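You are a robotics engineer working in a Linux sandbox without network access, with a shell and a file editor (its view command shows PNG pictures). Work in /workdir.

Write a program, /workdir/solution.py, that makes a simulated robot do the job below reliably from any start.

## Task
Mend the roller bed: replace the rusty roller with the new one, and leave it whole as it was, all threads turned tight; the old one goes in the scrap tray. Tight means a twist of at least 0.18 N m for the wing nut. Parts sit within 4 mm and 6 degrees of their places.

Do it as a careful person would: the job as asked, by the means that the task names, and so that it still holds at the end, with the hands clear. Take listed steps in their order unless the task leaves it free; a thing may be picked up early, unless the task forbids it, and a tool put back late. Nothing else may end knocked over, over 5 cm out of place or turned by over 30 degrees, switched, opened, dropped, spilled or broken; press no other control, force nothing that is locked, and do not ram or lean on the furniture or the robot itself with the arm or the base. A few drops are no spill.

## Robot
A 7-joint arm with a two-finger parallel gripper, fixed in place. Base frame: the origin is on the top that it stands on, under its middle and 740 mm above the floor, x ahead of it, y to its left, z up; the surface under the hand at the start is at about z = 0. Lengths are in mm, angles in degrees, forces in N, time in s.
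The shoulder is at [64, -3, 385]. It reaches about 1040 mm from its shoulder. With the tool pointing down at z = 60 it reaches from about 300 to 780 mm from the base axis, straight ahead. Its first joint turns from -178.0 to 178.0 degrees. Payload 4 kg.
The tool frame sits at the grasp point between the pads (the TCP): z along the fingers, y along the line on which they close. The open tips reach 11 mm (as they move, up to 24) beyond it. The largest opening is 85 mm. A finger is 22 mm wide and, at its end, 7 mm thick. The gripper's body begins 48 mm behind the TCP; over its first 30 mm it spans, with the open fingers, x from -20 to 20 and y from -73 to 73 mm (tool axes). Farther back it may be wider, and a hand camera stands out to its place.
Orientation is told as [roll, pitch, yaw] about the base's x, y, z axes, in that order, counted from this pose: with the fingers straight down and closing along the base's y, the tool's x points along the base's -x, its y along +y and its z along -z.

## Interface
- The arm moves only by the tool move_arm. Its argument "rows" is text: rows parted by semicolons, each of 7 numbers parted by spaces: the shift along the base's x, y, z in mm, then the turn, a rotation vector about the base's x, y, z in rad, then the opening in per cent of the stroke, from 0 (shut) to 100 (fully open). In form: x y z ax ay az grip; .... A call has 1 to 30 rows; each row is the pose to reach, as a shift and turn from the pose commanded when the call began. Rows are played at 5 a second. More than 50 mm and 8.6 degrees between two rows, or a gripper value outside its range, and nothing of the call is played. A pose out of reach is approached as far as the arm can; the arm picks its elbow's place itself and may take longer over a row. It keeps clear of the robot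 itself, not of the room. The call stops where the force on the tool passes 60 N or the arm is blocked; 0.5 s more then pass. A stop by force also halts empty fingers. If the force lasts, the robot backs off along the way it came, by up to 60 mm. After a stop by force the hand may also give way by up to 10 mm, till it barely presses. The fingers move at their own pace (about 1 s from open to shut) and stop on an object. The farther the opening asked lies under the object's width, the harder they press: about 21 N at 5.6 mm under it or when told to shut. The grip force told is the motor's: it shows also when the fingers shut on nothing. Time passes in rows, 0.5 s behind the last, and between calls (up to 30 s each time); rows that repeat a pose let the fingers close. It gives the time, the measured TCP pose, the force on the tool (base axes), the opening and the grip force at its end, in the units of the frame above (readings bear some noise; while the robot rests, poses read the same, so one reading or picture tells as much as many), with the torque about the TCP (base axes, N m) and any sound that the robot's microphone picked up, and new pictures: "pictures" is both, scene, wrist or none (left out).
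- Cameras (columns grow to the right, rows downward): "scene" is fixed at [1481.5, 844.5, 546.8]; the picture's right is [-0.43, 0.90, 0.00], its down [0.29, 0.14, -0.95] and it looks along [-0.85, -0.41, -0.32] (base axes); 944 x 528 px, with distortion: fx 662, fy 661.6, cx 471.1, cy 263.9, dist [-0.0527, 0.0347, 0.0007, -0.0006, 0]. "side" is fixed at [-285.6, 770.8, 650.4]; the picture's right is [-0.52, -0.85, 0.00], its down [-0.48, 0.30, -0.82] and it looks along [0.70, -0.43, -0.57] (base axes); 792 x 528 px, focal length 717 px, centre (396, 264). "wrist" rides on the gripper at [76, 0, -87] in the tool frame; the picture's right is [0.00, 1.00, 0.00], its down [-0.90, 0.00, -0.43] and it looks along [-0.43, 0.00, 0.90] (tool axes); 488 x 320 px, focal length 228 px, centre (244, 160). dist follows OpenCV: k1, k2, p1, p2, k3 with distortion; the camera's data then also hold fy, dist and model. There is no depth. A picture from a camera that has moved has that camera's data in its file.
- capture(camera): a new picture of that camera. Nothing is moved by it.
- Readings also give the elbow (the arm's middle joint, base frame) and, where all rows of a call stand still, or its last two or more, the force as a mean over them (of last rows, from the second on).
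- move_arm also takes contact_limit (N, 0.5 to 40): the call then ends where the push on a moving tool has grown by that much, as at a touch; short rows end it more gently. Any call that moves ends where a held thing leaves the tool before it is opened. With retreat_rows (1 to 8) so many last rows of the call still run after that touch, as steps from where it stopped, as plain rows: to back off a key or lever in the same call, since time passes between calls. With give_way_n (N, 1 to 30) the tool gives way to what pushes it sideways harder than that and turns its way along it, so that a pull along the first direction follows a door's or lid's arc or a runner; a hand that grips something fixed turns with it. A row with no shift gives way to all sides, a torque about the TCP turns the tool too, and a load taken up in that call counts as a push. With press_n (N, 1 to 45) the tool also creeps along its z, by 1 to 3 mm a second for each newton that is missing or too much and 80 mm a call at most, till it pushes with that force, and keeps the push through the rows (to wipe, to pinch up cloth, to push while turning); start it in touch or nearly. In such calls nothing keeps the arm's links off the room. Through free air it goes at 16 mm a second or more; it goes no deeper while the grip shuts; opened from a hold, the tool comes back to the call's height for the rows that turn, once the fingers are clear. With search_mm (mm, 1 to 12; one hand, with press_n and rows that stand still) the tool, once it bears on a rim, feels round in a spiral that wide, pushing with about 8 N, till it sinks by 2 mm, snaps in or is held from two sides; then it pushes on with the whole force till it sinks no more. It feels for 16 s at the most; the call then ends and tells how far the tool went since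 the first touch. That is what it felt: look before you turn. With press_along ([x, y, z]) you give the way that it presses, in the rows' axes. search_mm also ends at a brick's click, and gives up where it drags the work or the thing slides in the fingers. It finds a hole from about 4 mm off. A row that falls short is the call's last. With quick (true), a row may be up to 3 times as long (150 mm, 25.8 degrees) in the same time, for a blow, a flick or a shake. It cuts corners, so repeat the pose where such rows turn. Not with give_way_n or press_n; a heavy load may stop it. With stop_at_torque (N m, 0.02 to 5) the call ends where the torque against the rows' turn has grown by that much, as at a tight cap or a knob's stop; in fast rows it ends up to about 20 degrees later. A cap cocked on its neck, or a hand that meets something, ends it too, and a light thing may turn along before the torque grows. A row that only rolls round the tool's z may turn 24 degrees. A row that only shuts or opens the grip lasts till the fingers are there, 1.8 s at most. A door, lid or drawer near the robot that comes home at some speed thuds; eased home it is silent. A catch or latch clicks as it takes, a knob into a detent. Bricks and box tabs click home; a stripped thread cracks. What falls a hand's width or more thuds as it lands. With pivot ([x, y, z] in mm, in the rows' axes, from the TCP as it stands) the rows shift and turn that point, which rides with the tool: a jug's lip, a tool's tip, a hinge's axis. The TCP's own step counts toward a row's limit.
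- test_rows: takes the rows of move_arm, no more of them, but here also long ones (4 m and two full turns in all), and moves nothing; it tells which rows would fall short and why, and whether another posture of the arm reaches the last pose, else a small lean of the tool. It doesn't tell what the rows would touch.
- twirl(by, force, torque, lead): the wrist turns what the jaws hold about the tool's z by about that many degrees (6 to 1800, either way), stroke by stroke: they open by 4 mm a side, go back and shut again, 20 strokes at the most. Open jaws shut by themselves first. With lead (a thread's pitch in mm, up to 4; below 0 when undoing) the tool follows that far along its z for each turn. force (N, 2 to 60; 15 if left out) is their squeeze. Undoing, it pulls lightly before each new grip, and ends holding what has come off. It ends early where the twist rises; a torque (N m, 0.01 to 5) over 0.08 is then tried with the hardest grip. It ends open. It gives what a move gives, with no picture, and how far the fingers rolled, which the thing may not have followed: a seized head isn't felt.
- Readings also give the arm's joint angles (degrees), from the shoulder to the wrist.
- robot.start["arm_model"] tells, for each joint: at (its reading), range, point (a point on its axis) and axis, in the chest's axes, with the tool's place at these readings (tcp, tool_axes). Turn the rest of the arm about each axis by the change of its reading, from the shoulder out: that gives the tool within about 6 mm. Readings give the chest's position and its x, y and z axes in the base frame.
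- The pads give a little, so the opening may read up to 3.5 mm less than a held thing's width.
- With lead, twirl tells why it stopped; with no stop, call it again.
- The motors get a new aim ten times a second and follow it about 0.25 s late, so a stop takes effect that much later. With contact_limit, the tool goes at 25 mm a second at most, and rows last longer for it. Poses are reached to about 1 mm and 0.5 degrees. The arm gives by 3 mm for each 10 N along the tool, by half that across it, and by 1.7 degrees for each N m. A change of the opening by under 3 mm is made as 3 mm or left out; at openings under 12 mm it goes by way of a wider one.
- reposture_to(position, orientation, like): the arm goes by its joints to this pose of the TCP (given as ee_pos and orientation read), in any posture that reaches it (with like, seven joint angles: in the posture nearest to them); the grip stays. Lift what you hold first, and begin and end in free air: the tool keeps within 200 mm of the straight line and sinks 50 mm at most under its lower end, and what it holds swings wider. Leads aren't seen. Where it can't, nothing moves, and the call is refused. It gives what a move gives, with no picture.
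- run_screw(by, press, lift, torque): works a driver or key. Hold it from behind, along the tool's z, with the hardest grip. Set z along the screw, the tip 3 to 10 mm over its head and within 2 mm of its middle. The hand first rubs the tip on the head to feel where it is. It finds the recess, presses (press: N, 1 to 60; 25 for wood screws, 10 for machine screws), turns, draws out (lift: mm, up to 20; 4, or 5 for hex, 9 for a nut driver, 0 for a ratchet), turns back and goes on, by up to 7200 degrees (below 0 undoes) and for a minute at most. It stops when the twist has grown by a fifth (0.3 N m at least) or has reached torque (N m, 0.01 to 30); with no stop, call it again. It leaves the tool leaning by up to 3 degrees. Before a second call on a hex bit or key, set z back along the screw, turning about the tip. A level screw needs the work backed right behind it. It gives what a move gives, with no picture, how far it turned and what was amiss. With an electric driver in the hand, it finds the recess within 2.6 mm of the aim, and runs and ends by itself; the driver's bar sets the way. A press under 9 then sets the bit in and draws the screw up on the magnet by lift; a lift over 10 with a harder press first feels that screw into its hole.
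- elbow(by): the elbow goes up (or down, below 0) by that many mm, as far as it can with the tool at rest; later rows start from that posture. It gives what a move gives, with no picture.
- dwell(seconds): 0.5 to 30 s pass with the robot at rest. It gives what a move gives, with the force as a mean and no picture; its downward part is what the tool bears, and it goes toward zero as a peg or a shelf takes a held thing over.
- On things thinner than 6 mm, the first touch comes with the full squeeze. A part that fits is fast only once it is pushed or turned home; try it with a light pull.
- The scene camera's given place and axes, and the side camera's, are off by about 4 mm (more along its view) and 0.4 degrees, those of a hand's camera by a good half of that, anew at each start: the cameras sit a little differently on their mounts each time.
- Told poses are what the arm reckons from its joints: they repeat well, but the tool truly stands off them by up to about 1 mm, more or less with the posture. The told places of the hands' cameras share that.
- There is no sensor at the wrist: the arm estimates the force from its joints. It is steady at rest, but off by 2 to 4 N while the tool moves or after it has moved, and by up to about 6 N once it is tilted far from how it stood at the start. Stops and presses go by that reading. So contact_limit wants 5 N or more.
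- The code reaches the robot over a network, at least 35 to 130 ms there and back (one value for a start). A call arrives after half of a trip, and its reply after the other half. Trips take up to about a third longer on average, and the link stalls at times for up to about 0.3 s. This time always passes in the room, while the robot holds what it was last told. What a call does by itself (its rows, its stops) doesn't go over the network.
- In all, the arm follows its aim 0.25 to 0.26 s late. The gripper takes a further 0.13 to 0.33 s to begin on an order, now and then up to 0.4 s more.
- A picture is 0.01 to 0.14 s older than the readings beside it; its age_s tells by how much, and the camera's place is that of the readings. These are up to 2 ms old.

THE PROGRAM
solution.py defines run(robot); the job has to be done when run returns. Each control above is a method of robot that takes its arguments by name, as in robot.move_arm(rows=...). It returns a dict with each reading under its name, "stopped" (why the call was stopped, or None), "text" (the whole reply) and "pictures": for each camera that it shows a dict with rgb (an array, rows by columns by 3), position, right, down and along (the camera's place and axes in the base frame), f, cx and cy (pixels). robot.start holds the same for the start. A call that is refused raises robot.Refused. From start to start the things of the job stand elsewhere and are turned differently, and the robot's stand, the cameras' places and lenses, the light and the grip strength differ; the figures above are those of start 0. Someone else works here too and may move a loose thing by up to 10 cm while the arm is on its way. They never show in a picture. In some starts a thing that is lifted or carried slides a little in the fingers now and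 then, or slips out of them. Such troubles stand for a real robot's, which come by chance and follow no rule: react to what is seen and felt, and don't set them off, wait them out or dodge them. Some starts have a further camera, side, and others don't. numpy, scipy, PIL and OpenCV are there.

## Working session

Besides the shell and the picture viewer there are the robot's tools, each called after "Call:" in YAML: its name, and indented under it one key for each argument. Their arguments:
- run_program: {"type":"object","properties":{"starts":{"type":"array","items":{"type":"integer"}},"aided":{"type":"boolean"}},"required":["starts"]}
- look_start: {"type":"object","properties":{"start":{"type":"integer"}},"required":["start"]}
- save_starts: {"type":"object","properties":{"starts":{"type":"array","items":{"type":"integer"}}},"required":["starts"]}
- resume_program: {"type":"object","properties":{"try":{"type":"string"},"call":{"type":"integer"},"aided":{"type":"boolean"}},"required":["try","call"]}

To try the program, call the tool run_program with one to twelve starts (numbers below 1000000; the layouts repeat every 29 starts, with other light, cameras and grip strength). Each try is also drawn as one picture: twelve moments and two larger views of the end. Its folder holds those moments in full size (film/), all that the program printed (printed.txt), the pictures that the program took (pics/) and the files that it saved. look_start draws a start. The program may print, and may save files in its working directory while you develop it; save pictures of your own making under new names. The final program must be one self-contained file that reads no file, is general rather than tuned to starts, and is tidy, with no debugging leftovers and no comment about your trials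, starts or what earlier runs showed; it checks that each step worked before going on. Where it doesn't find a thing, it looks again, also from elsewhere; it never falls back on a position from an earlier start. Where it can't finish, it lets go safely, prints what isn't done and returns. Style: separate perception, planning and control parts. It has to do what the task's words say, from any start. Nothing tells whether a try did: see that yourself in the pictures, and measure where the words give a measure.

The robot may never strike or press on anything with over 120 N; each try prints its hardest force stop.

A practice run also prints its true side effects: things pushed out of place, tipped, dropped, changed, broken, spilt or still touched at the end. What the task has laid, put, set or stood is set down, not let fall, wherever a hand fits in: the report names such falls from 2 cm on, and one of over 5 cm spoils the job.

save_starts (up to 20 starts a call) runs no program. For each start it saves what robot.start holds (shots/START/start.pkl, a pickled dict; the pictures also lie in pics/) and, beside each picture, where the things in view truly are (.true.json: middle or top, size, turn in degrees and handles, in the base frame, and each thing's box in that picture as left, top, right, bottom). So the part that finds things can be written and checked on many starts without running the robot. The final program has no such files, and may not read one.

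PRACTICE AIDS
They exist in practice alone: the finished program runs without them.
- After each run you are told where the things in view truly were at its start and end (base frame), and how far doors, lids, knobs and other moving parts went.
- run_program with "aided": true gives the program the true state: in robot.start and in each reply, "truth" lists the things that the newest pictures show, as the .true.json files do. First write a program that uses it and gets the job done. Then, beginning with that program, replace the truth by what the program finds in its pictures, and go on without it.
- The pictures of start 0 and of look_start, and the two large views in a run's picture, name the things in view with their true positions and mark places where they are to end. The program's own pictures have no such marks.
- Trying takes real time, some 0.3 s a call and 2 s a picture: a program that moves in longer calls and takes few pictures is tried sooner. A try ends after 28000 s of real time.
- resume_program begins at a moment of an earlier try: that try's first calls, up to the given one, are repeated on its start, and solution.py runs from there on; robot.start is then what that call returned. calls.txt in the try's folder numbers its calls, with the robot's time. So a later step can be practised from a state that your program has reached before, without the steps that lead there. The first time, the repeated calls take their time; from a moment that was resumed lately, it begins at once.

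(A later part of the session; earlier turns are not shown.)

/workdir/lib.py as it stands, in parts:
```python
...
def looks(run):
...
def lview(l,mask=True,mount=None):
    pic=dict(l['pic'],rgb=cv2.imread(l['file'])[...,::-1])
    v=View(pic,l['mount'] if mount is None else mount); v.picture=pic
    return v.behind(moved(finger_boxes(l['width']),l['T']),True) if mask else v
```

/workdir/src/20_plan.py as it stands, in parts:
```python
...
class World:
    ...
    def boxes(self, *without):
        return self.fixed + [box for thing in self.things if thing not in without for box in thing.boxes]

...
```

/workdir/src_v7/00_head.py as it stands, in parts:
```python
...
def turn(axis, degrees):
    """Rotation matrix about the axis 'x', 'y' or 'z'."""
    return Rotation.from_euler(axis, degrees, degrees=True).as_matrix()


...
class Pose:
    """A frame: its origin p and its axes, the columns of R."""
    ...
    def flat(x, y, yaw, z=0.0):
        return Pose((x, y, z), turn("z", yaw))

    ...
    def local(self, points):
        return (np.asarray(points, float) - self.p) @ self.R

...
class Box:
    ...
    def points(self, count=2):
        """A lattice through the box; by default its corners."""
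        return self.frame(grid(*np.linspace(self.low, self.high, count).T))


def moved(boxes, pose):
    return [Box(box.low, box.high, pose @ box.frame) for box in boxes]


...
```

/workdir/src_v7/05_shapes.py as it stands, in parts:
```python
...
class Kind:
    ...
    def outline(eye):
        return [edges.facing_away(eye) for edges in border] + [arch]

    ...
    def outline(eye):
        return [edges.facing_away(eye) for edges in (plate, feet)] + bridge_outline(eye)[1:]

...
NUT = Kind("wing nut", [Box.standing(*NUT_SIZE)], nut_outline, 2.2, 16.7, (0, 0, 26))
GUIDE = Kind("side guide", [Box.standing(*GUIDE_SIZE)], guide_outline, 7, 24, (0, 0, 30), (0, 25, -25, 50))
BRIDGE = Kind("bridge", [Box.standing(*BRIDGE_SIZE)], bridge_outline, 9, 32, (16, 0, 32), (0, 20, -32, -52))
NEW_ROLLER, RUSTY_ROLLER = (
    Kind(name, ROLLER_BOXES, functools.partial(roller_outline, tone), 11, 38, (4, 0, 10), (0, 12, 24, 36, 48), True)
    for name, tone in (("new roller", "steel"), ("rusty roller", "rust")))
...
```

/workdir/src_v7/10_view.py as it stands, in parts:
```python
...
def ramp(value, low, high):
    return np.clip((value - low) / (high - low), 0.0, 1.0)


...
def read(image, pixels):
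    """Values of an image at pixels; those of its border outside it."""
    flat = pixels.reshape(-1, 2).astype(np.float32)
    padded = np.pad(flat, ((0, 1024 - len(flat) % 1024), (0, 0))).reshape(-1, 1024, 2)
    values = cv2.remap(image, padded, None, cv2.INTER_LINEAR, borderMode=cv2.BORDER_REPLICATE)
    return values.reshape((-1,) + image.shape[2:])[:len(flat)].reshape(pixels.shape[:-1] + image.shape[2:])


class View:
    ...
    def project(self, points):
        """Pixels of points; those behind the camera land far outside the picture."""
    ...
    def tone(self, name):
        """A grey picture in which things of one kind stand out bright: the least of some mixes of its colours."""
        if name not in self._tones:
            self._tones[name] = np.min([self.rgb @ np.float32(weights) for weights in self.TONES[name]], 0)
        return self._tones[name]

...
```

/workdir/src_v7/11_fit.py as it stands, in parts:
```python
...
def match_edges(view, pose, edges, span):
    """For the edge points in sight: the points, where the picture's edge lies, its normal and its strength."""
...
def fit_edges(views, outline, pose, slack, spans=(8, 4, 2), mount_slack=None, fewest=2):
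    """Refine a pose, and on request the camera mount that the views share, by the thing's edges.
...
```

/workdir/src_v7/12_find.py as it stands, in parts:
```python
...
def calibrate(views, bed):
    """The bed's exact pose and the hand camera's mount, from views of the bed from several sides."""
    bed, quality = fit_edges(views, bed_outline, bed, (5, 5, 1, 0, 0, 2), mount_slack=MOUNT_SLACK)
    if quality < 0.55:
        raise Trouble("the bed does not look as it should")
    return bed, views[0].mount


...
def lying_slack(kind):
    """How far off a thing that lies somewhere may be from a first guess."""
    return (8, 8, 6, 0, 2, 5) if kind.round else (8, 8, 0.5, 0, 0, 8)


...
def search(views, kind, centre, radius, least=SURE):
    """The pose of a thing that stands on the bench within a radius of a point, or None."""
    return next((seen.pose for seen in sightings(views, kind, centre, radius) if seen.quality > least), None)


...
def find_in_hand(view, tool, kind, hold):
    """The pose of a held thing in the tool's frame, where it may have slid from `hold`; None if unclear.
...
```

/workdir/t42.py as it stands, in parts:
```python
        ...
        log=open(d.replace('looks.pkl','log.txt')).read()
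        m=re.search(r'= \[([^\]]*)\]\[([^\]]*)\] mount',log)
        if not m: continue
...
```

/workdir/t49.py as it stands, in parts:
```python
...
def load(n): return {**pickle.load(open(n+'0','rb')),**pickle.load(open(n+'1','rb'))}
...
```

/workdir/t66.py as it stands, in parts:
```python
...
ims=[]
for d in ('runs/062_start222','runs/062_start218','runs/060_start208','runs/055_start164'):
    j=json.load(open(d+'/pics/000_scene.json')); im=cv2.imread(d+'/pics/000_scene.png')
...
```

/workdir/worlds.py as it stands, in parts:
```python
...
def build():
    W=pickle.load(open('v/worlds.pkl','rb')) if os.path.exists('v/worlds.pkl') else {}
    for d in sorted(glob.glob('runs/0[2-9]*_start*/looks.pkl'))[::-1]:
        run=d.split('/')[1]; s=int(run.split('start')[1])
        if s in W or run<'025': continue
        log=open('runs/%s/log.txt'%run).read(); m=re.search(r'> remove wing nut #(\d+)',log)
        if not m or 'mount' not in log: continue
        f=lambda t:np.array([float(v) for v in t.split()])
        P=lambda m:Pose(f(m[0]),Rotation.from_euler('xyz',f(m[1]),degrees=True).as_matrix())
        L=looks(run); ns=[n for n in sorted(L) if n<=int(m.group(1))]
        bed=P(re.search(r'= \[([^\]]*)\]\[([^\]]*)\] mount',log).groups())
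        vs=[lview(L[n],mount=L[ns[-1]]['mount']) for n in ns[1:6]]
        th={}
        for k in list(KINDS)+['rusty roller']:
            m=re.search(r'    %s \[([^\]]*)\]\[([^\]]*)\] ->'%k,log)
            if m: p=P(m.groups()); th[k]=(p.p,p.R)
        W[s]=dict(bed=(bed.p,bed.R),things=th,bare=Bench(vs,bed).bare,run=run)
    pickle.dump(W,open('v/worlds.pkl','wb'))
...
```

View /workdir/v/a0.png

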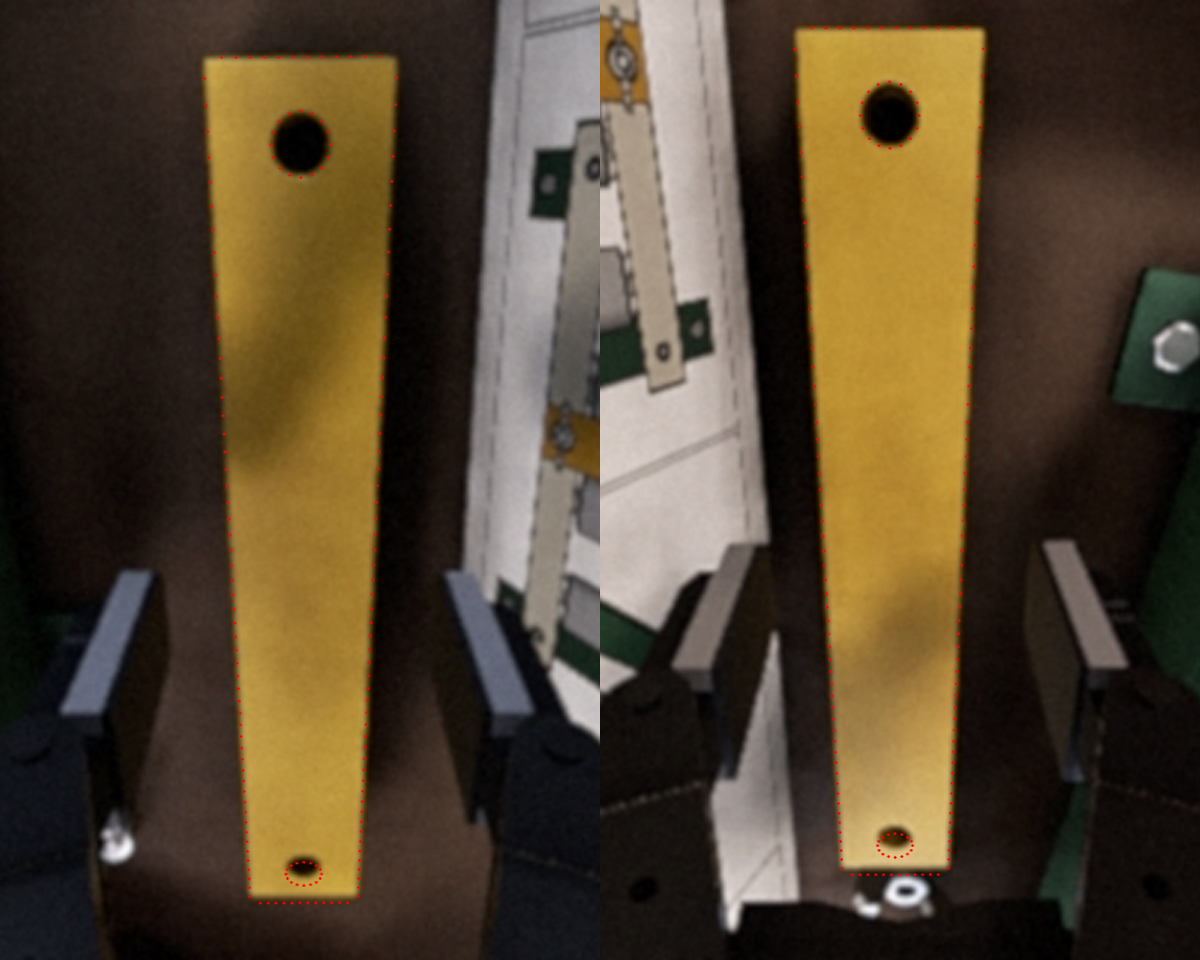

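```bash
cd /workdir; cat > t73.py <<'E'
from lib import *
import sys,re
np.set_printoptions(precision=1,suppress=True,linewidth=200)
def sharp(v):
    g=v.tone('white'); return np.percentile(np.abs(cv2.Laplacian(cv2.GaussianBlur(g,(0,0),0.6),cv2.CV_32F)),99.5)
for d in sorted(glob.glob('runs/06[2-5]_start*')):
    run=d.split('/')[1]; log=open(d+'/log.txt').read()
    m=re.search(r'> fit bridge.*\n.*\n +still_there #(\d+) (\w+) q([\d.-]+) \[([^\]]*)\]\[([^\]]*)\] ERR \[([^\]]*)\]',log)
    if not m: continue
    f=lambda t:np.array([float(x) for x in t.split()])
    l=looks(run)[int(m[1])]; v=lview(l); p=Pose.flat(*f(m[4])[:2],f(m[5])[2])
    pose,q=fit_edges([v],BRIDGE.outline,p,lying_slack(BRIDGE)); out=[]
    for e in BRIDGE.outline(pose.local(v.camera.p)):
        pts,found,normal,st=match_edges(v,pose,e,3); ms=np.sum((v.project(pose(pts))-found)*normal,1)
        dist=np.linalg.norm(pose(pts)-v.camera.p,axis=1)
        if len(pts)==24: out+=[np.median(ms[dist>dist.mean()]),np.median(ms[dist<dist.mean()])]
        else: out+=[np.median(ms) if len(ms) else np.nan]
    print(run[4:],'L%2d'%(int(run[9:])%29),'q%.2f'%q,np.array(out),'sharp %.2f'%sharp(v),'mount',l['mount'],'err',f(m[6]))
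E
python3 t73.py 2>&1 | cut -c1-170
```

```text
start214 L11 q0.58 [-0.4  3.   0.1 -1.8 -1.3] sharp 0.11 mount [ 0.8  0.  -2.3  0.1 -0.2 -0.2] err [-0.3 -1.4 -0. ]
start217 L14 q0.01 [ 1.1 -0.4 -0.5  0.9  1.2] sharp 0.63 mount [ 2.2  0.3 -1.   0.1 -0.1  0.2] err [23.5 53.   0. ]
start218 L15 q0.67 [-0.1  1.8  0.  -2.2 -1.1] sharp 0.11 mount [ 0.5  0.2  1.7  0.2 -0.1  0.1] err [-0.5 -0.7  0.1]
start219 L16 q0.78 [-0.4  1.   0.  -1.4 -1.5] sharp 0.08 mount [-0.4  0.1 -3.7  0.  -0.3 -0. ] err [-1.1 -0.6  0.1]
start220 L17 q0.89 [-0.1  0.4  0.1 -0.7 -0.8] sharp 0.33 mount [ 0.1 -1.  -0.9  0.1  0.1 -0.3] err [-0.   1.   0.1]
start221 L18 q0.92 [-0.2  0.1 -0.2 -0.4 -0.9] sharp 0.34 mount [-1.4  1.2  1.   0.1  0.  -0. ] err [0.5 0.3 0.5]
start223 L20 q0.83 [-0.3  0.1 -0.1 -1.3 -1. ] sharp 0.16 mount [ 0.5 -1.2  2.8  0.1  0.1 -0.3] err [1.  0.5 0.6]
start224 L21 q0.88 [-0.2  0.8  0.4 -1.  -1.3] sharp 0.22 mount [ 0.4 -1.  -2.9  0.  -0.4  0. ] err [ 0.4 -0.7  0.1]
start225 L22 q0.84 [-0.3  0.8  0.1 -1.  -1.4] sharp 0.20 mount [ 1.9  2.6  1.7 -0.1 -0.1 -0. ] err [-0.8 -1.2  0.2]
start226 L23 q0.98 [-0.3 -0.3  0.1 -0.6 -0.5] sharp 0.20 mount [-0.4 -0.4  1.8 -0.  -0.   0.1] err [ 0.2 -1.   0.3]
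start227 L24 q1.00 [-0.  -0.1  0.  -0.3 -0.2] sharp 0.24 mount [-0.4 -0.1 -0.3  0.1  0.  -0.1] err [ 0.5 -0.9  0.5]
start222 L19 q0.83 [-0.1  1.2  0.1 -1.5 -0.9] sharp 0.24 mount [ 2.1 -0.8 -6.   0.1 -0.3  0.1] err [-0.1 -1.2 -0.2]
start240 L 8 q0.97 [-0.1  0.3  0.1 -0.6 -0.6] sharp 0.16 mount [0.2 1.4 1.4 0.2 0.  0.2] err [ 0.5 -0.7  0.3]
start247 L15 q0.98 [-0.1  0.2 -0.1 -0.5 -0.1] sharp 0.45 mount [ 1.4 -3.1 -0.5  0.1  0.1  0. ] err [-0.4  1.5  0.3]
start251 L19 q0.98 [-0.2  0.1  0.1 -0.8 -0.7] sharp 0.35 mount [-1.3 -0.4  0.8  0.1 -0.   0.1] err [ 0.2 -0.8  0. ]
start269 L 8 q0.85 [-0.2  1.3  0.  -0.8 -1.1] sharp 0.13 mount [4.8 2.5 0.3 0.3 0.1 0.1] err [ 0.7 -0.7 -0.1]
start280 L19 q0.61 [-0.1  2.  -0.2 -1.7 -1.1] sharp 0.18 mount [ 1.3  0.6 -1.7  0.2 -0.3 -0.1] err [ 0.9 -2.5  0.1]
start220 L17 q0.91 [-0.1  0.6  0.1 -0.6 -1.2] sharp 0.30 mount [ 0.4 -1.  -0.6  0.1  0.  -0.3] err [ 0.8  0.1 -0. ]
start221 L18 q0.98 [-0.2  0.1  0.  -0.6 -0.8] sharp 0.35 mount [-1.3  1.2  1.   0.1  0.  -0.1] err [-0.3  1.2  0.3]
start228 L25 q0.94 [-0.1  0.5  0.  -0.8 -0.9] sharp 0.24 mount [ 1.7  1.5 -2.   0.   0.2 -0.2] err [-0.4 -1.2 -0.4]
start250 L18 q0.96 [-0.3  0.3 -0.9  nan] sharp 0.14 mount [-1.  -1.4 -1.1  0.2 -0.2 -0.1] err [ 0.3 -0.5  0.4]
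start257 L25 q0.89 [-0.2  0.5  0.  -1.  -0.7] sharp 0.30 mount [ 0.7  0.2  2.2  0.  -0.3  0.2] err [0.4 0.3 0. ]
start279 L18 q0.94 [-0.2  0.3 -0.1 -0.5 -0.9] sharp 0.30 mount [-0.9 -0.7  0.6 -0.2 -0.1  0. ] err [-1.2  0.4  0.4]
start229 L26 q0.92 [-0.2  0.4  0.  -0.9 -0.7] sharp 0.23 mount [-2.4  2.  -2.6  0.1 -0.2  0.2] err [-1.1 -0.9 -0.1]
start230 L27 q0.86 [-0.3  0.9 -0.  -1.1 -0.8] sharp 0.20 mount [-0.6 -0.3 -2.5 -0.1 -0.1 -0.4] err [ 0.9 -0.2 -0. ]
start231 L28 q1.00 [-0.   0.1  0.1 -0.2  0. ] sharp 0.49 mount [-1.5  1.1  1.7  0.3  0.2  0.1] err [-0.1 -0.5 -0. ]
start232 L 0 q1.00 [-0.1  0.2  0.3 -0.4 -0.1] sharp 0.39 mount [ 0.2  1.9 -0.4  0.2  0.3 -0.4] err [ 0.9 -0.5 -0.2]
start233 L 1 q0.77 [-0.4  1.   0.2 -1.7 -1.2] sharp 0.13 mount [-0.7  0.1  1.9 -0.   0.1 -0.2] err [-1.1 -0.3  0.1]
start234 L 2 q1.00 [-0.3  0.3  0.  -0.7 -0.7] sharp 0.23 mount [ 0.4 -0.5  1.1  0.  -0.1  0. ] err [-0.5  0.   0.3]
start235 L 3 q0.86 [-0.3  0.6  0.3 -1.  -1.4] sharp 0.24 mount [-0.7  0.7 -1.5  0.2  0.   0.2] err [-0.6  0.1  0.2]
start236 L 4 q0.59 [-0.2  2.   0.  -1.6 -1.5] sharp 0.12 mount [ 0.9 -2.3  1.7  0.3 -0.2  0.3] err [-1.9  0.4 -0. ]
start237 L 5 q0.55 [-0.3  1.8 -0.1 -1.9 -1.4] sharp 0.16 mount [ 1.1  2.8 -1.5  0.3  0.1 -0.2] err [-0.5 -3.2  0. ]
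start238 L 6 q0.58 [-0.   2.  -0.1 -1.4 -1.6] sharp 0.15 mount [ 2.5  3.4  0.6  0.4  0.  -0.4] err [ 0.7 -0.1  0. ]
start239 L 7 q0.92 [-0.2  0.2  0.1 -0.7 -1. ] sharp 0.31 mount [ 1.9  0.3 -1.7  0.  -0.   0.1] err [-0.3 -1.   0.1]
start241 L 9 q0.98 [-0.4  0.2  0.  -0.6 -0.6] sharp 0.11 mount [-1.4  1.8 -0.6  0.1 -0.2 -0.1] err [-1.3 -0.4  0.3]
```

```bash
cd /workdir; cat dev.py | cut -c1-220; python3 - <<'E'
import pickle
L=pickle.load(open('/workdir/runs/065_start236/looks.pkl','rb')); print(len(L),L[20].keys()); print(L[20].get('truth'))
E
head -12 runs/065_start236/log.txt | cut -c1-150
```

```text
# ---- development logging ----
import time as _time, pickle as _pickle, traceback as _tb
np.set_printoptions(precision=1, suppress=True, linewidth=220)
_L = open('log.txt', 'w'); _C = open('all.txt', 'w'); _S = dict(depth=0, n=0, job=None, looks=[], ev=[])
def _log(*a): print('  ' * _S['depth'] + ' '.join(str(x) for x in a), file=_L, flush=True)
def _p(p):
    if p is None or p is False: return str(p)
    return '%s%s' % (p.p, Rotation.from_matrix(p.R).as_euler('xyz', degrees=True))
def _h(h): return 'None' if h is None else '%s%s' % (h.p, Rotation.from_matrix(TOOL_DOWN.T @ turn('z', 180) @ h.R).as_rotvec(degrees=True))
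_note = Arm.note
def _note2(self, r):
    _note(self, r); _S['n'] += 1
    print('#%d t%.1f' % (_S['n'] - 1, r['t']), _p(self.pose), 'aim', _p(getattr(self, 'aim', None)), 'F', r['force'], 'T', r['wrist_torque'], 'w', self.width, np.array(r['joint angles']).round(), (r['stopped'] or '')[:60
    if _S['n'] > 1 and (r['stopped'] or r.get('sounds') or r.get('sound')):
        _log('#%d t%.0f' % (_S['n'] - 1, r['t']), self.pose.p, 'F', r['force'], 'Tz', self.twist, 'w', self.width, (r['stopped'] or '')[:110], r.get('sounds') or r.get('sound') or '')
Arm.note = _note2
_play = Arm.play
def _play2(self, *a, **k):
    r = _play(self, *a, **k)
    if not r and not self.reading['stopped']: _log('SHORT #%d' % (_S['n'] - 1), _p(self.pose), self.reading['text'][:420].replace('\n', ' | '))
    return r
Arm.play = _play2
_look = Arm.look
def _look2(self):
    v = _look(self); w = _S['job'].worker
    _S['looks'].append(dict(n=_S['n'] - 1, pic={k: x for k, x in self.reading['pictures']['wrist'].items() if k != 'rgb'}, mount=self.mount, tool=(self.pose.p, self.pose.R), width=self.width,
        truth=self.reading.get('truth'), held=w.held and w.held.kind.name, hold=w.held and (w.hold.p, w.hold.R)))
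    return v
Arm.look = _look2
def _true(kind, pose):
    T = _S['job'].arm.reading.get('truth') or []
    name = {'bridge': 'gauge bridge'}.get(kind.name, kind.name)
    if kind.upright: kind, pose = kind.upright, pose @ kind.standing
    T = [t for t in T if t['name'] == name]
    if not T or pose is None: return ''
    c = pose((0, 0, 0 if kind.round else kind.boxes[0].high[2] / 2))
    t = min(T, key=lambda t: np.linalg.norm(c - t['centre']))
    return 'ERR %s yaw %.1f tilt %s' % (c - t['centre'], wrap(pose.yaw - t['yaw'] - (0 if kind in (NUT, GUIDE) else 90), 180), t['tilt'])
def _wrap(cls, name, show=None):
    f = getattr(cls, name)
    def g(self, *a, **k):
        th = [x for x in a if isinstance(x, Thing)]
        _log('>', name, th[0].kind.name if th else '', '#%d' % (_S['n'] - 1)); _S['depth'] += 1
        if name in ('locate', 'stand_up', 'get_free'): _S['ev'].append('%s %s #%d' % (name, th[0].kind.name, _S['n'] - 1))
        if name == 'back_off': _S['ev'].append('back #%d' % (_S['n'] - 1))
        _S['q'] = 0
        try:
            r = f(self, *a, **k)
            if show: _log('=', show(self, r, *a))
            return r
        except Exception as e:
            _log('!', repr(e)); raise
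        finally: _S['depth'] -= 1
    setattr(cls, name, g)
def _after(cls, name, show):
    f = getattr(cls, name)
    def g(self, *a, **k):
        _S['q'] = 0; r = f(self, *a, **k); _log(name, '#%d' % (_S['n'] - 1), show(self, r, *a)); return r
    setattr(cls, name, g)
_fit = fit_edges
def fit_edges(*a, **k):
    r = _fit(*a, **k); _S['q'] = max(r[1], _S.get('q', 0)); return r
_after(Worker, 'inspect', lambda s, r: '%s q%.2f %s %s' % (r, _S['q'], _h(s.hold), _true(s.held.kind, s.arm.pose @ s.hold)))
_after(Worker, 'still_there', lambda s, r, t, g, d: '%s q%.2f %s %s' % (r, _S['q'], _p(g.pose), _true(t.kind, g.pose)))
_wrap(Worker, 'see_again', lambda s, r, t: 'q%.2f %s %s' % (_S['q'], t.seat and _p(t.seat.inverse() @ r), _true(t.kind, r)))
_after(NutTurner, 'rises', lambda s, r: '%s %s' % (r, s.arm.pose.p))
_after(NutTurner, 'grip', lambda s, r: '%s w%s' % (s.arm.pose.p - s.nut.seat.p, s.arm.width))
for _n in ('take', 'park', 'let_go', 'lift', 'stand_up', 'back_off', 'get_free'): _wrap(Worker, _n)
_unflip = Arm.reposture
def _unflip2(self, t):
    _S['ev'].append('REPOSTURE #%d' % (_S['n'] - 1)); _unflip(self, t)
Arm.reposture = _unflip2
_wrap(Worker, 'insert', lambda s, r, *a: r)
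_wrap(Worker, 'locate', lambda s, r, t: '%s %s %s' % ('TOPPLED' if t.kind.upright else '', _p(t.pose), _true(t.kind, t.pose)))
for _n in ('undo', 'put_on', 'tighten', 'felt_on_stud', 'reach', 'bring'): _wrap(NutTurner, _n, lambda s, r: r)
for _n in ('remove', 'scrap', 'fit', 'fasten', 'lay_in_tray'): _wrap(Job, _n)
_wrap(Job, 'survey', lambda s, r: '%s mount %s\n' % (_p(s.world.bed), s.arm.mount) + '\n'.join('    %s %s -> %s' % (t.kind.name, _p(t.pose), _p(t.parking)) for t in s.world.things))
_ch = Worker.check_hold
def _ch2(self):
    try: _ch(self)
    except Lost as e:
        _S['ev'].append('DROP %s #%d z%.0f' % (str(e)[4:16], _S['n'] - 1, self.arm.pose.p[2])); raise
Worker.check_hold = _ch2
def run(robot):
    _S['job'] = Job(robot)
    try: _S['job'].run()
    except Exception: print(_tb.format_exc()[-700:])
    print('; '.join(_S['ev']), 'calls', _S['n'], 't', _S['job'].arm.reading['t'])
    _pickle.dump(_S['looks'], open('looks.pkl', 'wb'))
101 dict_keys(['n', 'pic', 'mount', 'tool', 'width', 'truth', 'held', 'hold'])
[{'name': 'roller', 'centre': [546.0, 380.0, 47.0], 'size': [38.0, 200.0, 38.0], 'yaw': 180.0, 'tilt': 0, 'foot_top_z': [28.0, 66.0]}, {'name': 'roller', 'centre': [482.0, 380.0, 47.0], 'size': [38.0, 200.0, 38.0], 'yaw': 180.0, 'tilt': 0, 'foot_top_z': [28.0, 66.0]}, {'name': 'new roller', 'centre': [683.0, 360.0, 27.0], 'size': [38.0, 200.0, 38.0], 'yaw': 180.0, 'tilt': 8, 'foot_top_z': [6.0, 48.0]}, {'name': 'roller', 'centre': [354.0, 380.0, 47.0], 'size': [38.0, 200.0, 38.0], 'yaw': 180.0, 'tilt': 0, 'foot_top_z': [28.0, 66.0]}, {'name': 'side guide', 'centre': [450.0, 475.0, 68.0], 'size': [300.0, 24.0, 28.0], 'yaw': -180.0, 'tilt': 0, 'foot_top_z': [54.0, 82.0]}, {'name': 'side guide', 'centre': [651.0, 204.0, 14.0], 'size': [300.0, 24.0, 28.0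], 'yaw': 180.0, 'tilt': 0, 'foot_top_z': [0.0, 28.0]}, {'name': 'gauge bridge', 'centre': [364.0, 196.0, 15.0], 'size': [32.0, 216.0, 30.0], 'yaw': 90.0, 'tilt': 0, 'foot_top_z': [0.0, 30.0]}, {'name': 'wing nut', 'centre': [523.0, 524.0, 11.0], 'size': [40.0, 17.0, 22.0], 'yaw': -91.0, 'tilt': 0, 'foot_top_z': [0.0, 22.0]}, {'name': 'wing nut', 'centre': [251.0, 260.0, 11.0], 'size': [40.0, 17.0, 22.0], 'yaw': -25.0, 'tilt': 0, 'foot_top_z': [0.0, 22.0]}, {'name': 'rusty roller', 'centre': [418.0, 380.0, 47.0], 'size': [38.0, 200.0, 38.0], 'yaw': 180.0, 'tilt': 0, 'foot_top_z': [28.0, 66.0]}, {'name': 'bed scrap', 'top': [130.0, 292.0, 4.0], 'size': [124.0, 254.0], 'yaw': 151.0}, {'name': 'leaflet', 'centre': [533.0, 64.0, 133.0], 'size': [420.0, 193.0, 265.0], 'yaw': -177.0, 'tilt': 0, 'foot_top_z': [0.0, 265.0]}]
> survey  #0
  = [449.8 380.4   0.4][ 0.   0.  -0.4] mount [ 0.9 -2.3  1.7  0.3 -0.2  0.3]
    wing nut [449.1 285.4 112.4][ 0.   0.  -0.4] -> [225.8 132.4   0. ][ 0.   0.  89.6]
    wing nut [450.4 475.4 112.4][ 0.   0.  -0.4] -> [521.8 524.4   0. ][ 0.   0.  89.6]
    side guide [449.1 285.4  54.4][ 0.   0.  -0.4] -> [649.8 204.4   0. ][ 0.   0.  -0.4]
    side guide [450.4 475.4  54.4][ 0.   0.  -0.4] -> [ 41.8 404.4   0. ][ 0.   0.  52.1]
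    bridge [449.8 380.4  82.4][ 0.   0.  89.6] -> [361.8 196.4   0. ][ 0.   0.  -0.4]
    rusty roller [417.8 380.6  47.4][ 0.   0.  89.6] -> None
    leaflet [526.6 160.3   0.1][   0.     0.  -177.7] -> None
    scrap tray [130.6 292.    0.2][ 0.  0. 61.] -> None
    new roller [682.1 358.9  26.7][ 0.  -0.2 89.6] -> None
    roller rest [681.  358.6  -0. ][ 0.   0.  89.3] -> None
```

```bash
cd /workdir; cat > bench.py <<'E'
from lib import *
import lib,sys,re
np.set_printoptions(precision=1,suppress=True,linewidth=200)
f=lambda t:np.array([float(x) for x in t.split()])
P=lambda m:Pose(f(m[0]),Rotation.from_euler('xyz',f(m[1]),degrees=True).as_matrix())
K={'side guide':GUIDE,'bridge':BRIDGE,'new roller':NEW_ROLLER,'rusty roller':RUSTY_ROLLER,'wing nut':NUT}
def true_err(l,kind,pose):
    name={'bridge':'gauge bridge'}.get(kind.name,kind.name); T=[t for t in l['truth'] or [] if t['name']==name]
    if not T: return None
    c=pose((0,0,0 if kind.round else kind.boxes[0].high[2]/2)); t=min(T,key=lambda t:np.linalg.norm(c-t['centre']))
    if t['tilt']>30 and not kind.round: return None
    return turn('z',-pose.yaw)@(c-t['centre'])
def one(run,setup=None):
    log=open('runs/%s/log.txt'%run).read(); L=looks(run)
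    n0=int(re.search(r'> remove wing nut #(\d+)',log)[1]); ns=[n for n in sorted(L) if n<=n0]
    bed=P(re.search(r'= \[([^\]]*)\]\[([^\]]*)\] mount',log).groups())
    z=[n for n in ns if not L[n]['mount'].any()][-3:]; close=[n for n in ns if L[n]['mount'].any() and L[n]['T'].p[2]<200][:2]
    vs=[lview(L[n],mount=np.zeros(6)) for n in z]
    bed,mount=lib.calibrate(vs,bed); vs+=[lview(L[n],mount=mount) for n in close]; bed,mount=lib.calibrate(vs,bed)
    rows=[]
    for m in re.finditer(r'(still_there|inspect) #(\d+) \w+ q[\d.-]+ \[([^\]]*)\]\[([^\]]*)\] ERR \[([^\]]*)\]',log):
        l=L.get(int(m[2]))
        if l is None or np.abs(f(m[5])).max()>9: continue
        v=lview(l,mount=mount)
        if m[1]=='inspect':
            kind=K.get(l['held'])
            if kind is None: continue
            qs=[]; old=lib.fit_edges
            def spy(*a,**k):
                r=old(*a,**k); qs.append(r[1]); return r
            lib.fit_edges=spy; h=lib.find_in_hand(v,l['T'],kind,Pose(*l['hold'])); lib.fit_edges=old
            pose,q=l['T']@(h or Pose(*l['hold'])),max(qs)
        else:
            kind=K[re.findall(r'> (?:take|get_free) ([a-z ]+) #',log[:m.start()])[-1]]
            pose,q=lib.fit_edges([v],kind.outline,P((m[3],m[4])),lying_slack(kind),fewest=1)
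        e=true_err(l,kind,pose)
        if e is not None and q>=0: rows.append((m[1],kind.name,q,e))
    return mount,rows
def report(name,runs):
    R={r:one(r) for r in runs}; pickle.dump(R,open('v/bench_%s.pkl'%name,'wb')); show(name,R)
def show(name,R):
    print('==',name,'mount mean',np.mean([m for m,_ in R.values()],0),'sd',np.std([m for m,_ in R.values()],0))
    for what in ('still_there','inspect'):
        for k in K:
            a=[(q,*e) for _,rows in R.values() for w,n,q,e in rows if w==what and n==k]
            if a:
                a=np.array(a); print('%-11s %-12s n%4d q mean %.2f p5 %.2f <.62:%3d | mean %s rms %s p98 %s'%(what,k,len(a),a[:,0].mean(),np.percentile(a[:,0],5),(a[:,0]<.62).sum(),a[:,1:].mean(0),np.sqrt((a[:,1:]**2).mean(0)),np.percentile(np.abs(a[:,1:]),98,axis=0)))
RUNS=[d.split('/')[1] for d in sorted(glob.glob('runs/06[2-5]_start*')) if '062_start22' not in d or d[-1] not in '012']
E
cat > b1.py <<'E'
from bench import *
G=float(sys.argv[1])
def match_edges(view, pose, edges, span):
    seen = edges.moved(pose)
    pixels = view.project(seen.points)
    run = view.project(seen.points + 0.5 * seen.runs) - pixels
    run /= np.linalg.norm(run, axis=1, keepdims=True) + 1e-9
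    normal = run[:, ::-1] * (1, -1)
    normal *= np.sign(np.sum(normal * (view.project(seen.points + 0.5 * seen.outs) - pixels), 1))[:, None]
    keep = np.max([read(view.cover, pixels + k * normal) for k in (-2, 2)], 0) < seen.points[:, 2]
    pixels, run, normal = pixels[keep], run[keep], normal[keep]
    steps = np.arange(-span - 1, span + 1.1, 0.5)
    lines = pixels[:, None] + steps[:, None] * normal[:, None]
    key=edges.tone+'lin'
    if key not in view._tones: view._tones[key]=np.min([view.rgb**G @ np.float32(w) for w in view.TONES[edges.tone]], 0)
    def falls(image):
        profile = np.mean([read(image, lines + k * run[:, None]) for k in (-0.7, 0, 0.7)], 0)
        return profile[:, :-2] - profile[:, 2:]
    fall, lin, steps = falls(view.tone(edges.tone)), falls(view._tones[key]), steps[1:-1]
    peak = 1 + np.argmax((fall * np.exp(-0.5 * (steps / span) ** 2))[:, 1:-1], 1)
    strength=fall[np.arange(len(peak)), peak]
    near=np.abs(steps-steps[peak][:,None])<1.6
    peak = 1 + np.argmax(np.where(near,lin,-9)[:, 1:-1], 1)
    before, top, after = (lin[np.arange(len(peak)), peak + k] for k in (-1, 0, 1))
    offset = steps[peak] + np.clip(0.25 * (after - before) / np.maximum(2 * top - before - after, 1e-6), -0.5, 0.5)
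    return edges.points[keep], pixels + offset[:, None] * normal, normal, ramp(strength, 0.015, 0.08)
if G!=1: lib.match_edges=match_edges
report('g%s'%G,RUNS)
E
time (python3 b1.py 1 > v/b_1.txt 2>&1 & python3 b1.py 2.2 > v/b_2.txt 2>&1; wait); cat v/b_1.txt v/b_2.txt
```

```text
== g1.0 mount mean [ 0.4  0.3 -0.3  0.1 -0.1 -0. ] sd [1.4 1.4 1.7 0.1 0.2 0.2]
still_there side guide   n 134 q mean 0.96 p5 0.77 <.62:  1 | mean [ 0.1 -0.1  0.1] rms [0.9 0.9 0.5] p98 [2.1 1.9 1. ]
still_there bridge       n  77 q mean 0.88 p5 0.57 <.62:  8 | mean [-0.   0.1  0.1] rms [0.9 0.8 0.5] p98 [1.9 2.  1.2]
still_there new roller   n  73 q mean 0.84 p5 0.71 <.62:  1 | mean [-0.3 -0.2 -0.6] rms [1.1 0.8 1.2] p98 [2.5 1.7 2.8]
still_there wing nut     n 137 q mean 0.96 p5 0.86 <.62:  1 | mean [ 0.2 -0.2 -0. ] rms [1.  0.8 0.1] p98 [2.6 1.8 0.2]
inspect     side guide   n 543 q mean 0.95 p5 0.84 <.62:  0 | mean [-0.1 -0.2 -0.2] rms [1.6 0.9 0.7] p98 [1.6 2.1 1.6]
inspect     bridge       n 282 q mean 0.95 p5 0.85 <.62:  9 | mean [-0.1  0.1 -0.8] rms [0.9 0.8 1.6] p98 [2.2 1.8 3.7]
inspect     new roller   n 142 q mean 0.90 p5 0.74 <.62:  1 | mean [-0.4 -0.1 -0.6] rms [1.4 0.8 1.6] p98 [3.1 1.7 4.5]
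inspect     rusty roller n 134 q mean 0.94 p5 0.88 <.62:  0 | mean [-0.2 -0.1  0.5] rms [0.9 0.8 1.1] p98 [2.  1.8 2.5]
inspect     wing nut     n 267 q mean 0.74 p5 0.10 <.62: 68 | mean [ 0.4 -0.2 -0.3] rms [1.  0.6 0.7] p98 [2.1 1.5 1.5]
== g2.2 mount mean [ 0.2  0.3 -0.9  0.1 -0.  -0. ] sd [1.4 1.4 1.8 0.1 0.1 0.2]
still_there side guide   n 134 q mean 0.99 p5 0.92 <.62:  0 | mean [-0.  -0.1 -0.1] rms [0.7 0.8 0.3] p98 [1.5 1.7 0.8]
still_there bridge       n  77 q mean 1.00 p5 0.99 <.62:  0 | mean [-0.   0.  -0.4] rms [0.8 0.7 0.7] p98 [1.5 1.7 1.3]
still_there new roller   n  73 q mean 0.80 p5 0.66 <.62:  3 | mean [-0.3 -0.1 -1. ] rms [1.2 0.7 1.4] p98 [2.4 1.4 2.9]
still_there wing nut     n 137 q mean 0.97 p5 0.86 <.62:  1 | mean [ 0.1 -0.1 -0. ] rms [0.9 0.7 0.1] p98 [2.2 1.6 0.1]
inspect     side guide   n 543 q mean 0.95 p5 0.84 <.62:  0 | mean [-0.2 -0.2 -0.4] rms [1.2 0.8 0.8] p98 [1.6 1.8 1.7]
inspect     bridge       n 282 q mean 0.95 p5 0.84 <.62:  9 | mean [-0.1  0.  -0.5] rms [0.9 0.7 1. ] p98 [1.8 1.6 2.3]
inspect     new roller   n 142 q mean 0.89 p5 0.74 <.62:  1 | mean [-0.4 -0.1 -0.7] rms [1.2 0.8 1.3] p98 [2.4 1.6 3.9]
inspect     rusty roller n 134 q mean 0.94 p5 0.86 <.62:  0 | mean [-0.2 -0.2 -0.2] rms [0.8 0.8 0.9] p98 [1.7 1.8 2.5]
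inspect     wing nut     n 267 q mean 0.71 p5 0.14 <.62: 78 | mean [ 0.3 -0.2 -0.3] rms [0.9 0.6 0.7] p98 [1.9 1.5 1.4]
real	2m45.520s
user	4m53.322s
sys	0m2.286s
```

```bash
cd /workdir && ls && cat src/10_view.py src/11_fit.py
```

```text
all.txt
b1.py
base.py
bench.py
build.sh
dev.py
dev_back.py
dev_break.py
dev_data.py
dev_drop.py
dev_flip.py
dev_front.py
dev_survey.py
dev_topple.py
dev_toss.py
drop.sh
e1.py
e10.py
e11.py
e2.py
e3.py
e4.py
e5.py
e6.py
e7.py
e8.py
e9.py
ed.py
flip.sh
lib.py
log.txt
logs.py
mont.py
pics
runs
shots
solution.py
src
src_v1
src_v2
src_v3
src_v4
src_v5
src_v6
src_v7
start0
t1.py
t10.py
t11.py
t12.py
t13.py
t14.py
t15.py
t16.py
t17.py
t18.py
t19.py
t2.py
t20.py
t21.py
t22.py
t23.py
t24.py
t25.py
t26.py
t27.py
t28.py
t29.py
t3.py
t30.py
t31.py
t32.py
t33.py
t34.py
t35.py
t36.py
t37.py
t38.py
t39.py
t4.py
t40.py
t41.py
t42.py
t43.py
t43b.py
t44.py
t45.py
t46.py
t47.py
t48.py
t49.py
t5.py
t50.py
t51.py
t52.py
t53.py
t54.py
t55.py
t56.py
t57.py
t58.py
t59.py
t6.py
t60.py
t61.py
t62.py
t63.py
t64.py
t65.py
t66.py
t67.py
t68.py
t69.py
t7.py
t70.py
t71.py
t72.py
t73.py
t8.py
t9.py
topple.sh
toss.sh
unused.py
util.py
v
worlds.py
wp.py


# ======================================================================================
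# Perception: pictures
# ======================================================================================

def ramp(value, low, high):
    return np.clip((value - low) / (high - low), 0.0, 1.0)


def band(value, low, high, soft):
    return ramp(value, low - soft, low) * ramp(value, high + soft, high)


def read(image, pixels):
    """Values of an image at pixels; those of its border outside it."""
    flat = pixels.reshape(-1, 2).astype(np.float32)
    padded = np.pad(flat, ((0, 1024 - len(flat) % 1024), (0, 0))).reshape(-1, 1024, 2)
    values = cv2.remap(image, padded, None, cv2.INTER_LINEAR, borderMode=cv2.BORDER_REPLICATE)
    return values.reshape((-1,) + image.shape[2:])[:len(flat)].reshape(pixels.shape[:-1] + image.shape[2:])


class View:
    """A picture with its camera. `mount` corrects the told place of the camera.

    `cover` holds for each pixel the height up to which known things hide what lies that way.
    """

    TONES = {"white": [(0.1, 0.3, 0.6)], "yellow": [(0.5, 0.5, -1.0)], "steel": [(-0.6, 0.3, 1.0)],
             "rust": [(2.5, -1.5, -1.0), (0.0, 10.0, -10.0)], "wood": [(1.5, -0.6, -0.9)], "red": [(1.0, -0.7, -0.3)]}
    OPEN, HIDDEN = -50.0, 5000.0

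    def __init__(self, picture, mount=np.zeros(6)):
        self.rgb = np.asarray(picture["rgb"], np.float32) / 255
        axes = np.column_stack([picture[k] for k in ("right", "down", "along")])
        self.told = Pose(picture["position"], Rotation.from_matrix(axes).as_matrix())
        self.set_mount(mount)
        self.focal = np.array([picture["f"], picture.get("fy", picture["f"])])
        self.centre = np.array([picture["cx"], picture["cy"]]) - 0.5
        self.dist = np.array(picture["dist"], float)[:5] if "dist" in picture else None
        inside = np.full(np.subtract(self.rgb.shape[:2], 2), self.OPEN, np.float32)
        self.cover = np.pad(inside, 1, constant_values=self.HIDDEN)
        self._tones, self._colours = {}, {}

    def set_mount(self, mount):
        self.mount, self.camera = mount, self.told.nudged(mount)

    def behind(self, boxes, wholly=False):
        """This view with boxes in the way, which hide what is not higher than they are, or else all."""
        view = copy.copy(self)
        view.cover = self.cover.copy()
        for points in sorted((box.points(5) for box in boxes), key=lambda points: points[:, 2].max()):
            top = self.HIDDEN if wholly else points[:, 2].max() + 3
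            points = points[self.camera.local(points)[:, 2] > 10]
            if len(points):
                cv2.fillConvexPoly(view.cover, cv2.convexHull(np.round(self.project(points)).astype(np.int32)), top)
        view.cover = np.maximum(view.cover, self.cover)
        return view

    def project(self, points):
        """Pixels of points; those behind the camera land far outside the picture."""
        q = self.camera.local(points)
        depth = np.where(q[..., 2] > 1, q[..., 2], np.nan)
        x, y = q[..., 0] / depth, q[..., 1] / depth
        if self.dist is not None:
            k1, k2, p1, p2, k3 = self.dist
            r2 = x * x + y * y
            gain = 1 + r2 * (k1 + r2 * (k2 + r2 * k3))
            x, y = (x * gain + 2 * p1 * x * y + p2 * (r2 + 2 * x * x),
                    y * gain + p1 * (r2 + 2 * y * y) + 2 * p2 * x * y)
        pixels = np.stack([x, y], -1) * self.focal + self.centre
        return np.clip(np.nan_to_num(pixels, nan=-1e4), -1e4, 1e4)

    def on_plane(self, pixels, z):
        """Where the rays of pixels meet a level plane."""
        xy = (np.asarray(pixels, float).reshape(-1, 2) - self.centre) / self.focal
        if self.dist is not None:
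            xy = cv2.undistortPoints(xy[:, None], np.eye(3), self.dist)[:, 0]
        rays = np.column_stack([xy, np.ones(len(xy))]) @ self.camera.R.T
        return self.camera.p + rays * (z - self.camera.p[2]) / np.minimum(rays[:, 2:], -1e-3)

    def sample(self, image, points):
        return read(image, self.project(points))

    def sees(self, points):
        return self.sample(self.cover, points) < points[..., 2]

    def tone(self, name):
        """A grey picture in which things of one kind stand out bright: the least of some mixes of its colours."""
        if name not in self._tones:
            self._tones[name] = np.min([self.rgb @ np.float32(weights) for weights in self.TONES[name]], 0)
        return self._tones[name]

    def colour(self, name):
        """How well each pixel has a named colour, from 0 to 1."""
        if not self._colours:
            hue, sat, val = cv2.split(cv2.cvtColor(cv2.GaussianBlur(self.rgb, (0, 0), 0.7), cv2.COLOR_RGB2HSV))
            hue = wrap(hue)
            self._colours.update(yellow=band(hue, 36, 58, 6) * ramp(sat, 0.3, 0.45) * ramp(val, 0.2, 0.35),
                                 rust=band(hue, 8, 28, 5) * ramp(sat, 0.45, 0.58) * ramp(val, 0.1, 0.18),
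                                 white=ramp(sat, 0.25, 0.15) * ramp(val, 0.45, 0.65))
        return self._colours[name].astype(np.float32)


def colour_share(views, name, points):
    """For sets of points (last but one axis), the mean of a colour in the view that shows most of it."""
    return np.max([(view.sample(view.colour(name), points) * view.sees(points)).mean(-1) for view in views], 0)


def blobs(mask, least):
    """Pixel lists (column, row) of the connected patches of a mask, largest first."""
    count, labels, stats, _ = cv2.connectedComponentsWithStats(mask.astype(np.uint8))
    order = sorted(range(1, count), key=lambda i: -stats[i, cv2.CC_STAT_AREA])
    return [np.argwhere(labels == i)[:, ::-1] for i in order if stats[i, cv2.CC_STAT_AREA] >= least]


# ======================================================================================
# Perception: finding a shape and fitting its edges
# ======================================================================================

def climb(score, start, steps, rounds):
    """Improve a level pose (x, y, yaw) by ever finer searches around it."""
    best, steps = np.array(start, float), np.array(steps, float)
    around = grid(*[np.arange(-2, 3)] * 3)
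    for _ in range(rounds):
        poses = best + around * steps
        values = score(poses) - 1e-6 * np.abs(around).sum(1)
        best, steps = poses[np.argmax(values)], steps / 2
    return best, float(values.max())


def spot(views, kind, centres, rest, count):
    """The poses near the given centres at which a thing's outline best fits the pictures.

    `rest` is the thing's pose over a level frame on the bench.
    """
    groups = [edges.moved(rest) for edges in kind.outline(np.array([0.0, 0.0, 1e5]))]
    points, outs = (np.concatenate(parts) for parts in zip(*[(edges.points, edges.outs) for edges in groups]))

    def score(poses, step, most):
        some = np.unique(np.linspace(0, len(points) - 1, most).astype(int))
        inner, outer = (placed(poses, points[some] + way * step * outs[some]) for way in (-1, 1))
        total = 0.0
        for view in views:
            image, pixels = view.tone(groups[0].tone), view.project(inner)
            fall = read(image, pixels) - view.sample(image, outer)
            total += ((ramp(fall, 0.02, 0.15) - 0.35) * (read(view.cover, pixels) < inner[..., 2])).mean(1)
        return total

    grain = kind.grain
    steps = np.array([grain, grain, np.degrees(grain / kind.reach)])
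    poses = with_yaws(centres, np.arange(0, 180 if kind.symmetric else 360, 1.5 * steps[2]))
    scores = np.concatenate([score(poses[i:i + 4000], grain, 32) for i in range(0, len(poses), 4000)])
    found = []
    while len(found) < count and scores.max() > 0:
        start = poses[np.argmax(scores)]
        scores[np.linalg.norm(poses[:, :2] - start[:2], axis=1) < 3 * grain] = 0
        start, _ = climb(lambda p: score(p, 0.6 * grain, 120), start, steps / 2, 2)
        found.append(climb(lambda p: score(p, 0.3 * grain, 120), start, steps / 4, 2)[0])
    return [Pose.flat(*pose) @ rest for pose in found]


def match_edges(view, pose, edges, span):
    """For the edge points in sight: the points, where the picture's edge lies, its normal and its strength."""
    seen = edges.moved(pose)
    pixels = view.project(seen.points)
    run = view.project(seen.points + 0.5 * seen.runs) - pixels
    run /= np.linalg.norm(run, axis=1, keepdims=True) + 1e-9
    normal = run[:, ::-1] * (1, -1)
    normal *= np.sign(np.sum(normal * (view.project(seen.points + 0.5 * seen.outs) - pixels), 1))[:, None]
    keep = np.max([read(view.cover, pixels + k * normal) for k in (-2, 2)], 0) < seen.points[:, 2]
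    pixels, run, normal = pixels[keep], run[keep], normal[keep]
    steps = np.arange(-span - 1, span + 1.1, 0.5)
    lines = pixels[:, None] + steps[:, None] * normal[:, None]
    profile = np.mean([read(view.tone(edges.tone), lines + k * run[:, None]) for k in (-0.7, 0, 0.7)], 0)
    fall, steps = profile[:, :-2] - profile[:, 2:], steps[1:-1]
    peak = 1 + np.argmax((fall * np.exp(-0.5 * (steps / span) ** 2))[:, 1:-1], 1)
    before, top, after = (fall[np.arange(len(peak)), peak + k] for k in (-1, 0, 1))
    offset = steps[peak] + np.clip(0.25 * (after - before) / np.maximum(2 * top - before - after, 1e-6), -0.5, 0.5)
    return edges.points[keep], pixels + offset[:, None] * normal, normal, ramp(top, 0.015, 0.08)


def fit_edges(views, outline, pose, slack, spans=(8, 4, 2), mount_slack=None, fewest=2):
    """Refine a pose, and on request the camera mount that the views share, by the thing's edges.

    `outline(eye)` gives the thing's Edges; the slacks are the expected errors along and about each axis.
    Returns the pose and how well the pictures bear it out, from 0 to 1; -1 with under `fewest` Edges in sight.
    """
    scale = np.r_[slack, np.zeros(6) if mount_slack is None else mount_slack]
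    free, state, mount = np.flatnonzero(scale), np.zeros(12), views[0].mount

    def apply(values):
        for view in views if mount_slack is not None else ():
            view.set_mount(mount + values[6:])
        return pose.nudged(values[:6])

    def misses(values):
        at = apply(values)
        return np.concatenate([np.sum((view.project(at(points)) - found) * normal, 1)
                               for view, (points, found, normal, _) in matches])

    for span in spans:
        at = apply(state)
        matches = [(view, match_edges(view, at, edges, span))
                   for view in views for edges in outline(at.local(view.camera.p)) if len(edges.points)]
        matches = [(view, match) for view, match in matches if len(match[0]) >= 5]
        if len(matches) < fewest:
            return at, -1.0
        strength = np.concatenate([match[3] for _, match in matches])
        for tolerance in (span / 2, span / 4, span / 4):
            miss = misses(state)
            slopes = np.column_stack([(misses(state + 0.01 * np.eye(12)[i]) - miss) / 0.01 for i in free])
            weighted = slopes.T * strength / (1 + (miss / tolerance) ** 2) ** 2
            prior = scale[free] ** -2.0
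            state[free] -= np.linalg.solve(weighted @ slopes + np.diag(prior), weighted @ miss + prior * state[free])
    borne_out = (np.abs(misses(state)) < 1.3) & (strength > 0.25)
    groups = np.split(borne_out, np.cumsum([len(match[0]) for _, match in matches])[:-1])
    return apply(state), float(np.mean([group.mean() for group in groups]))
```

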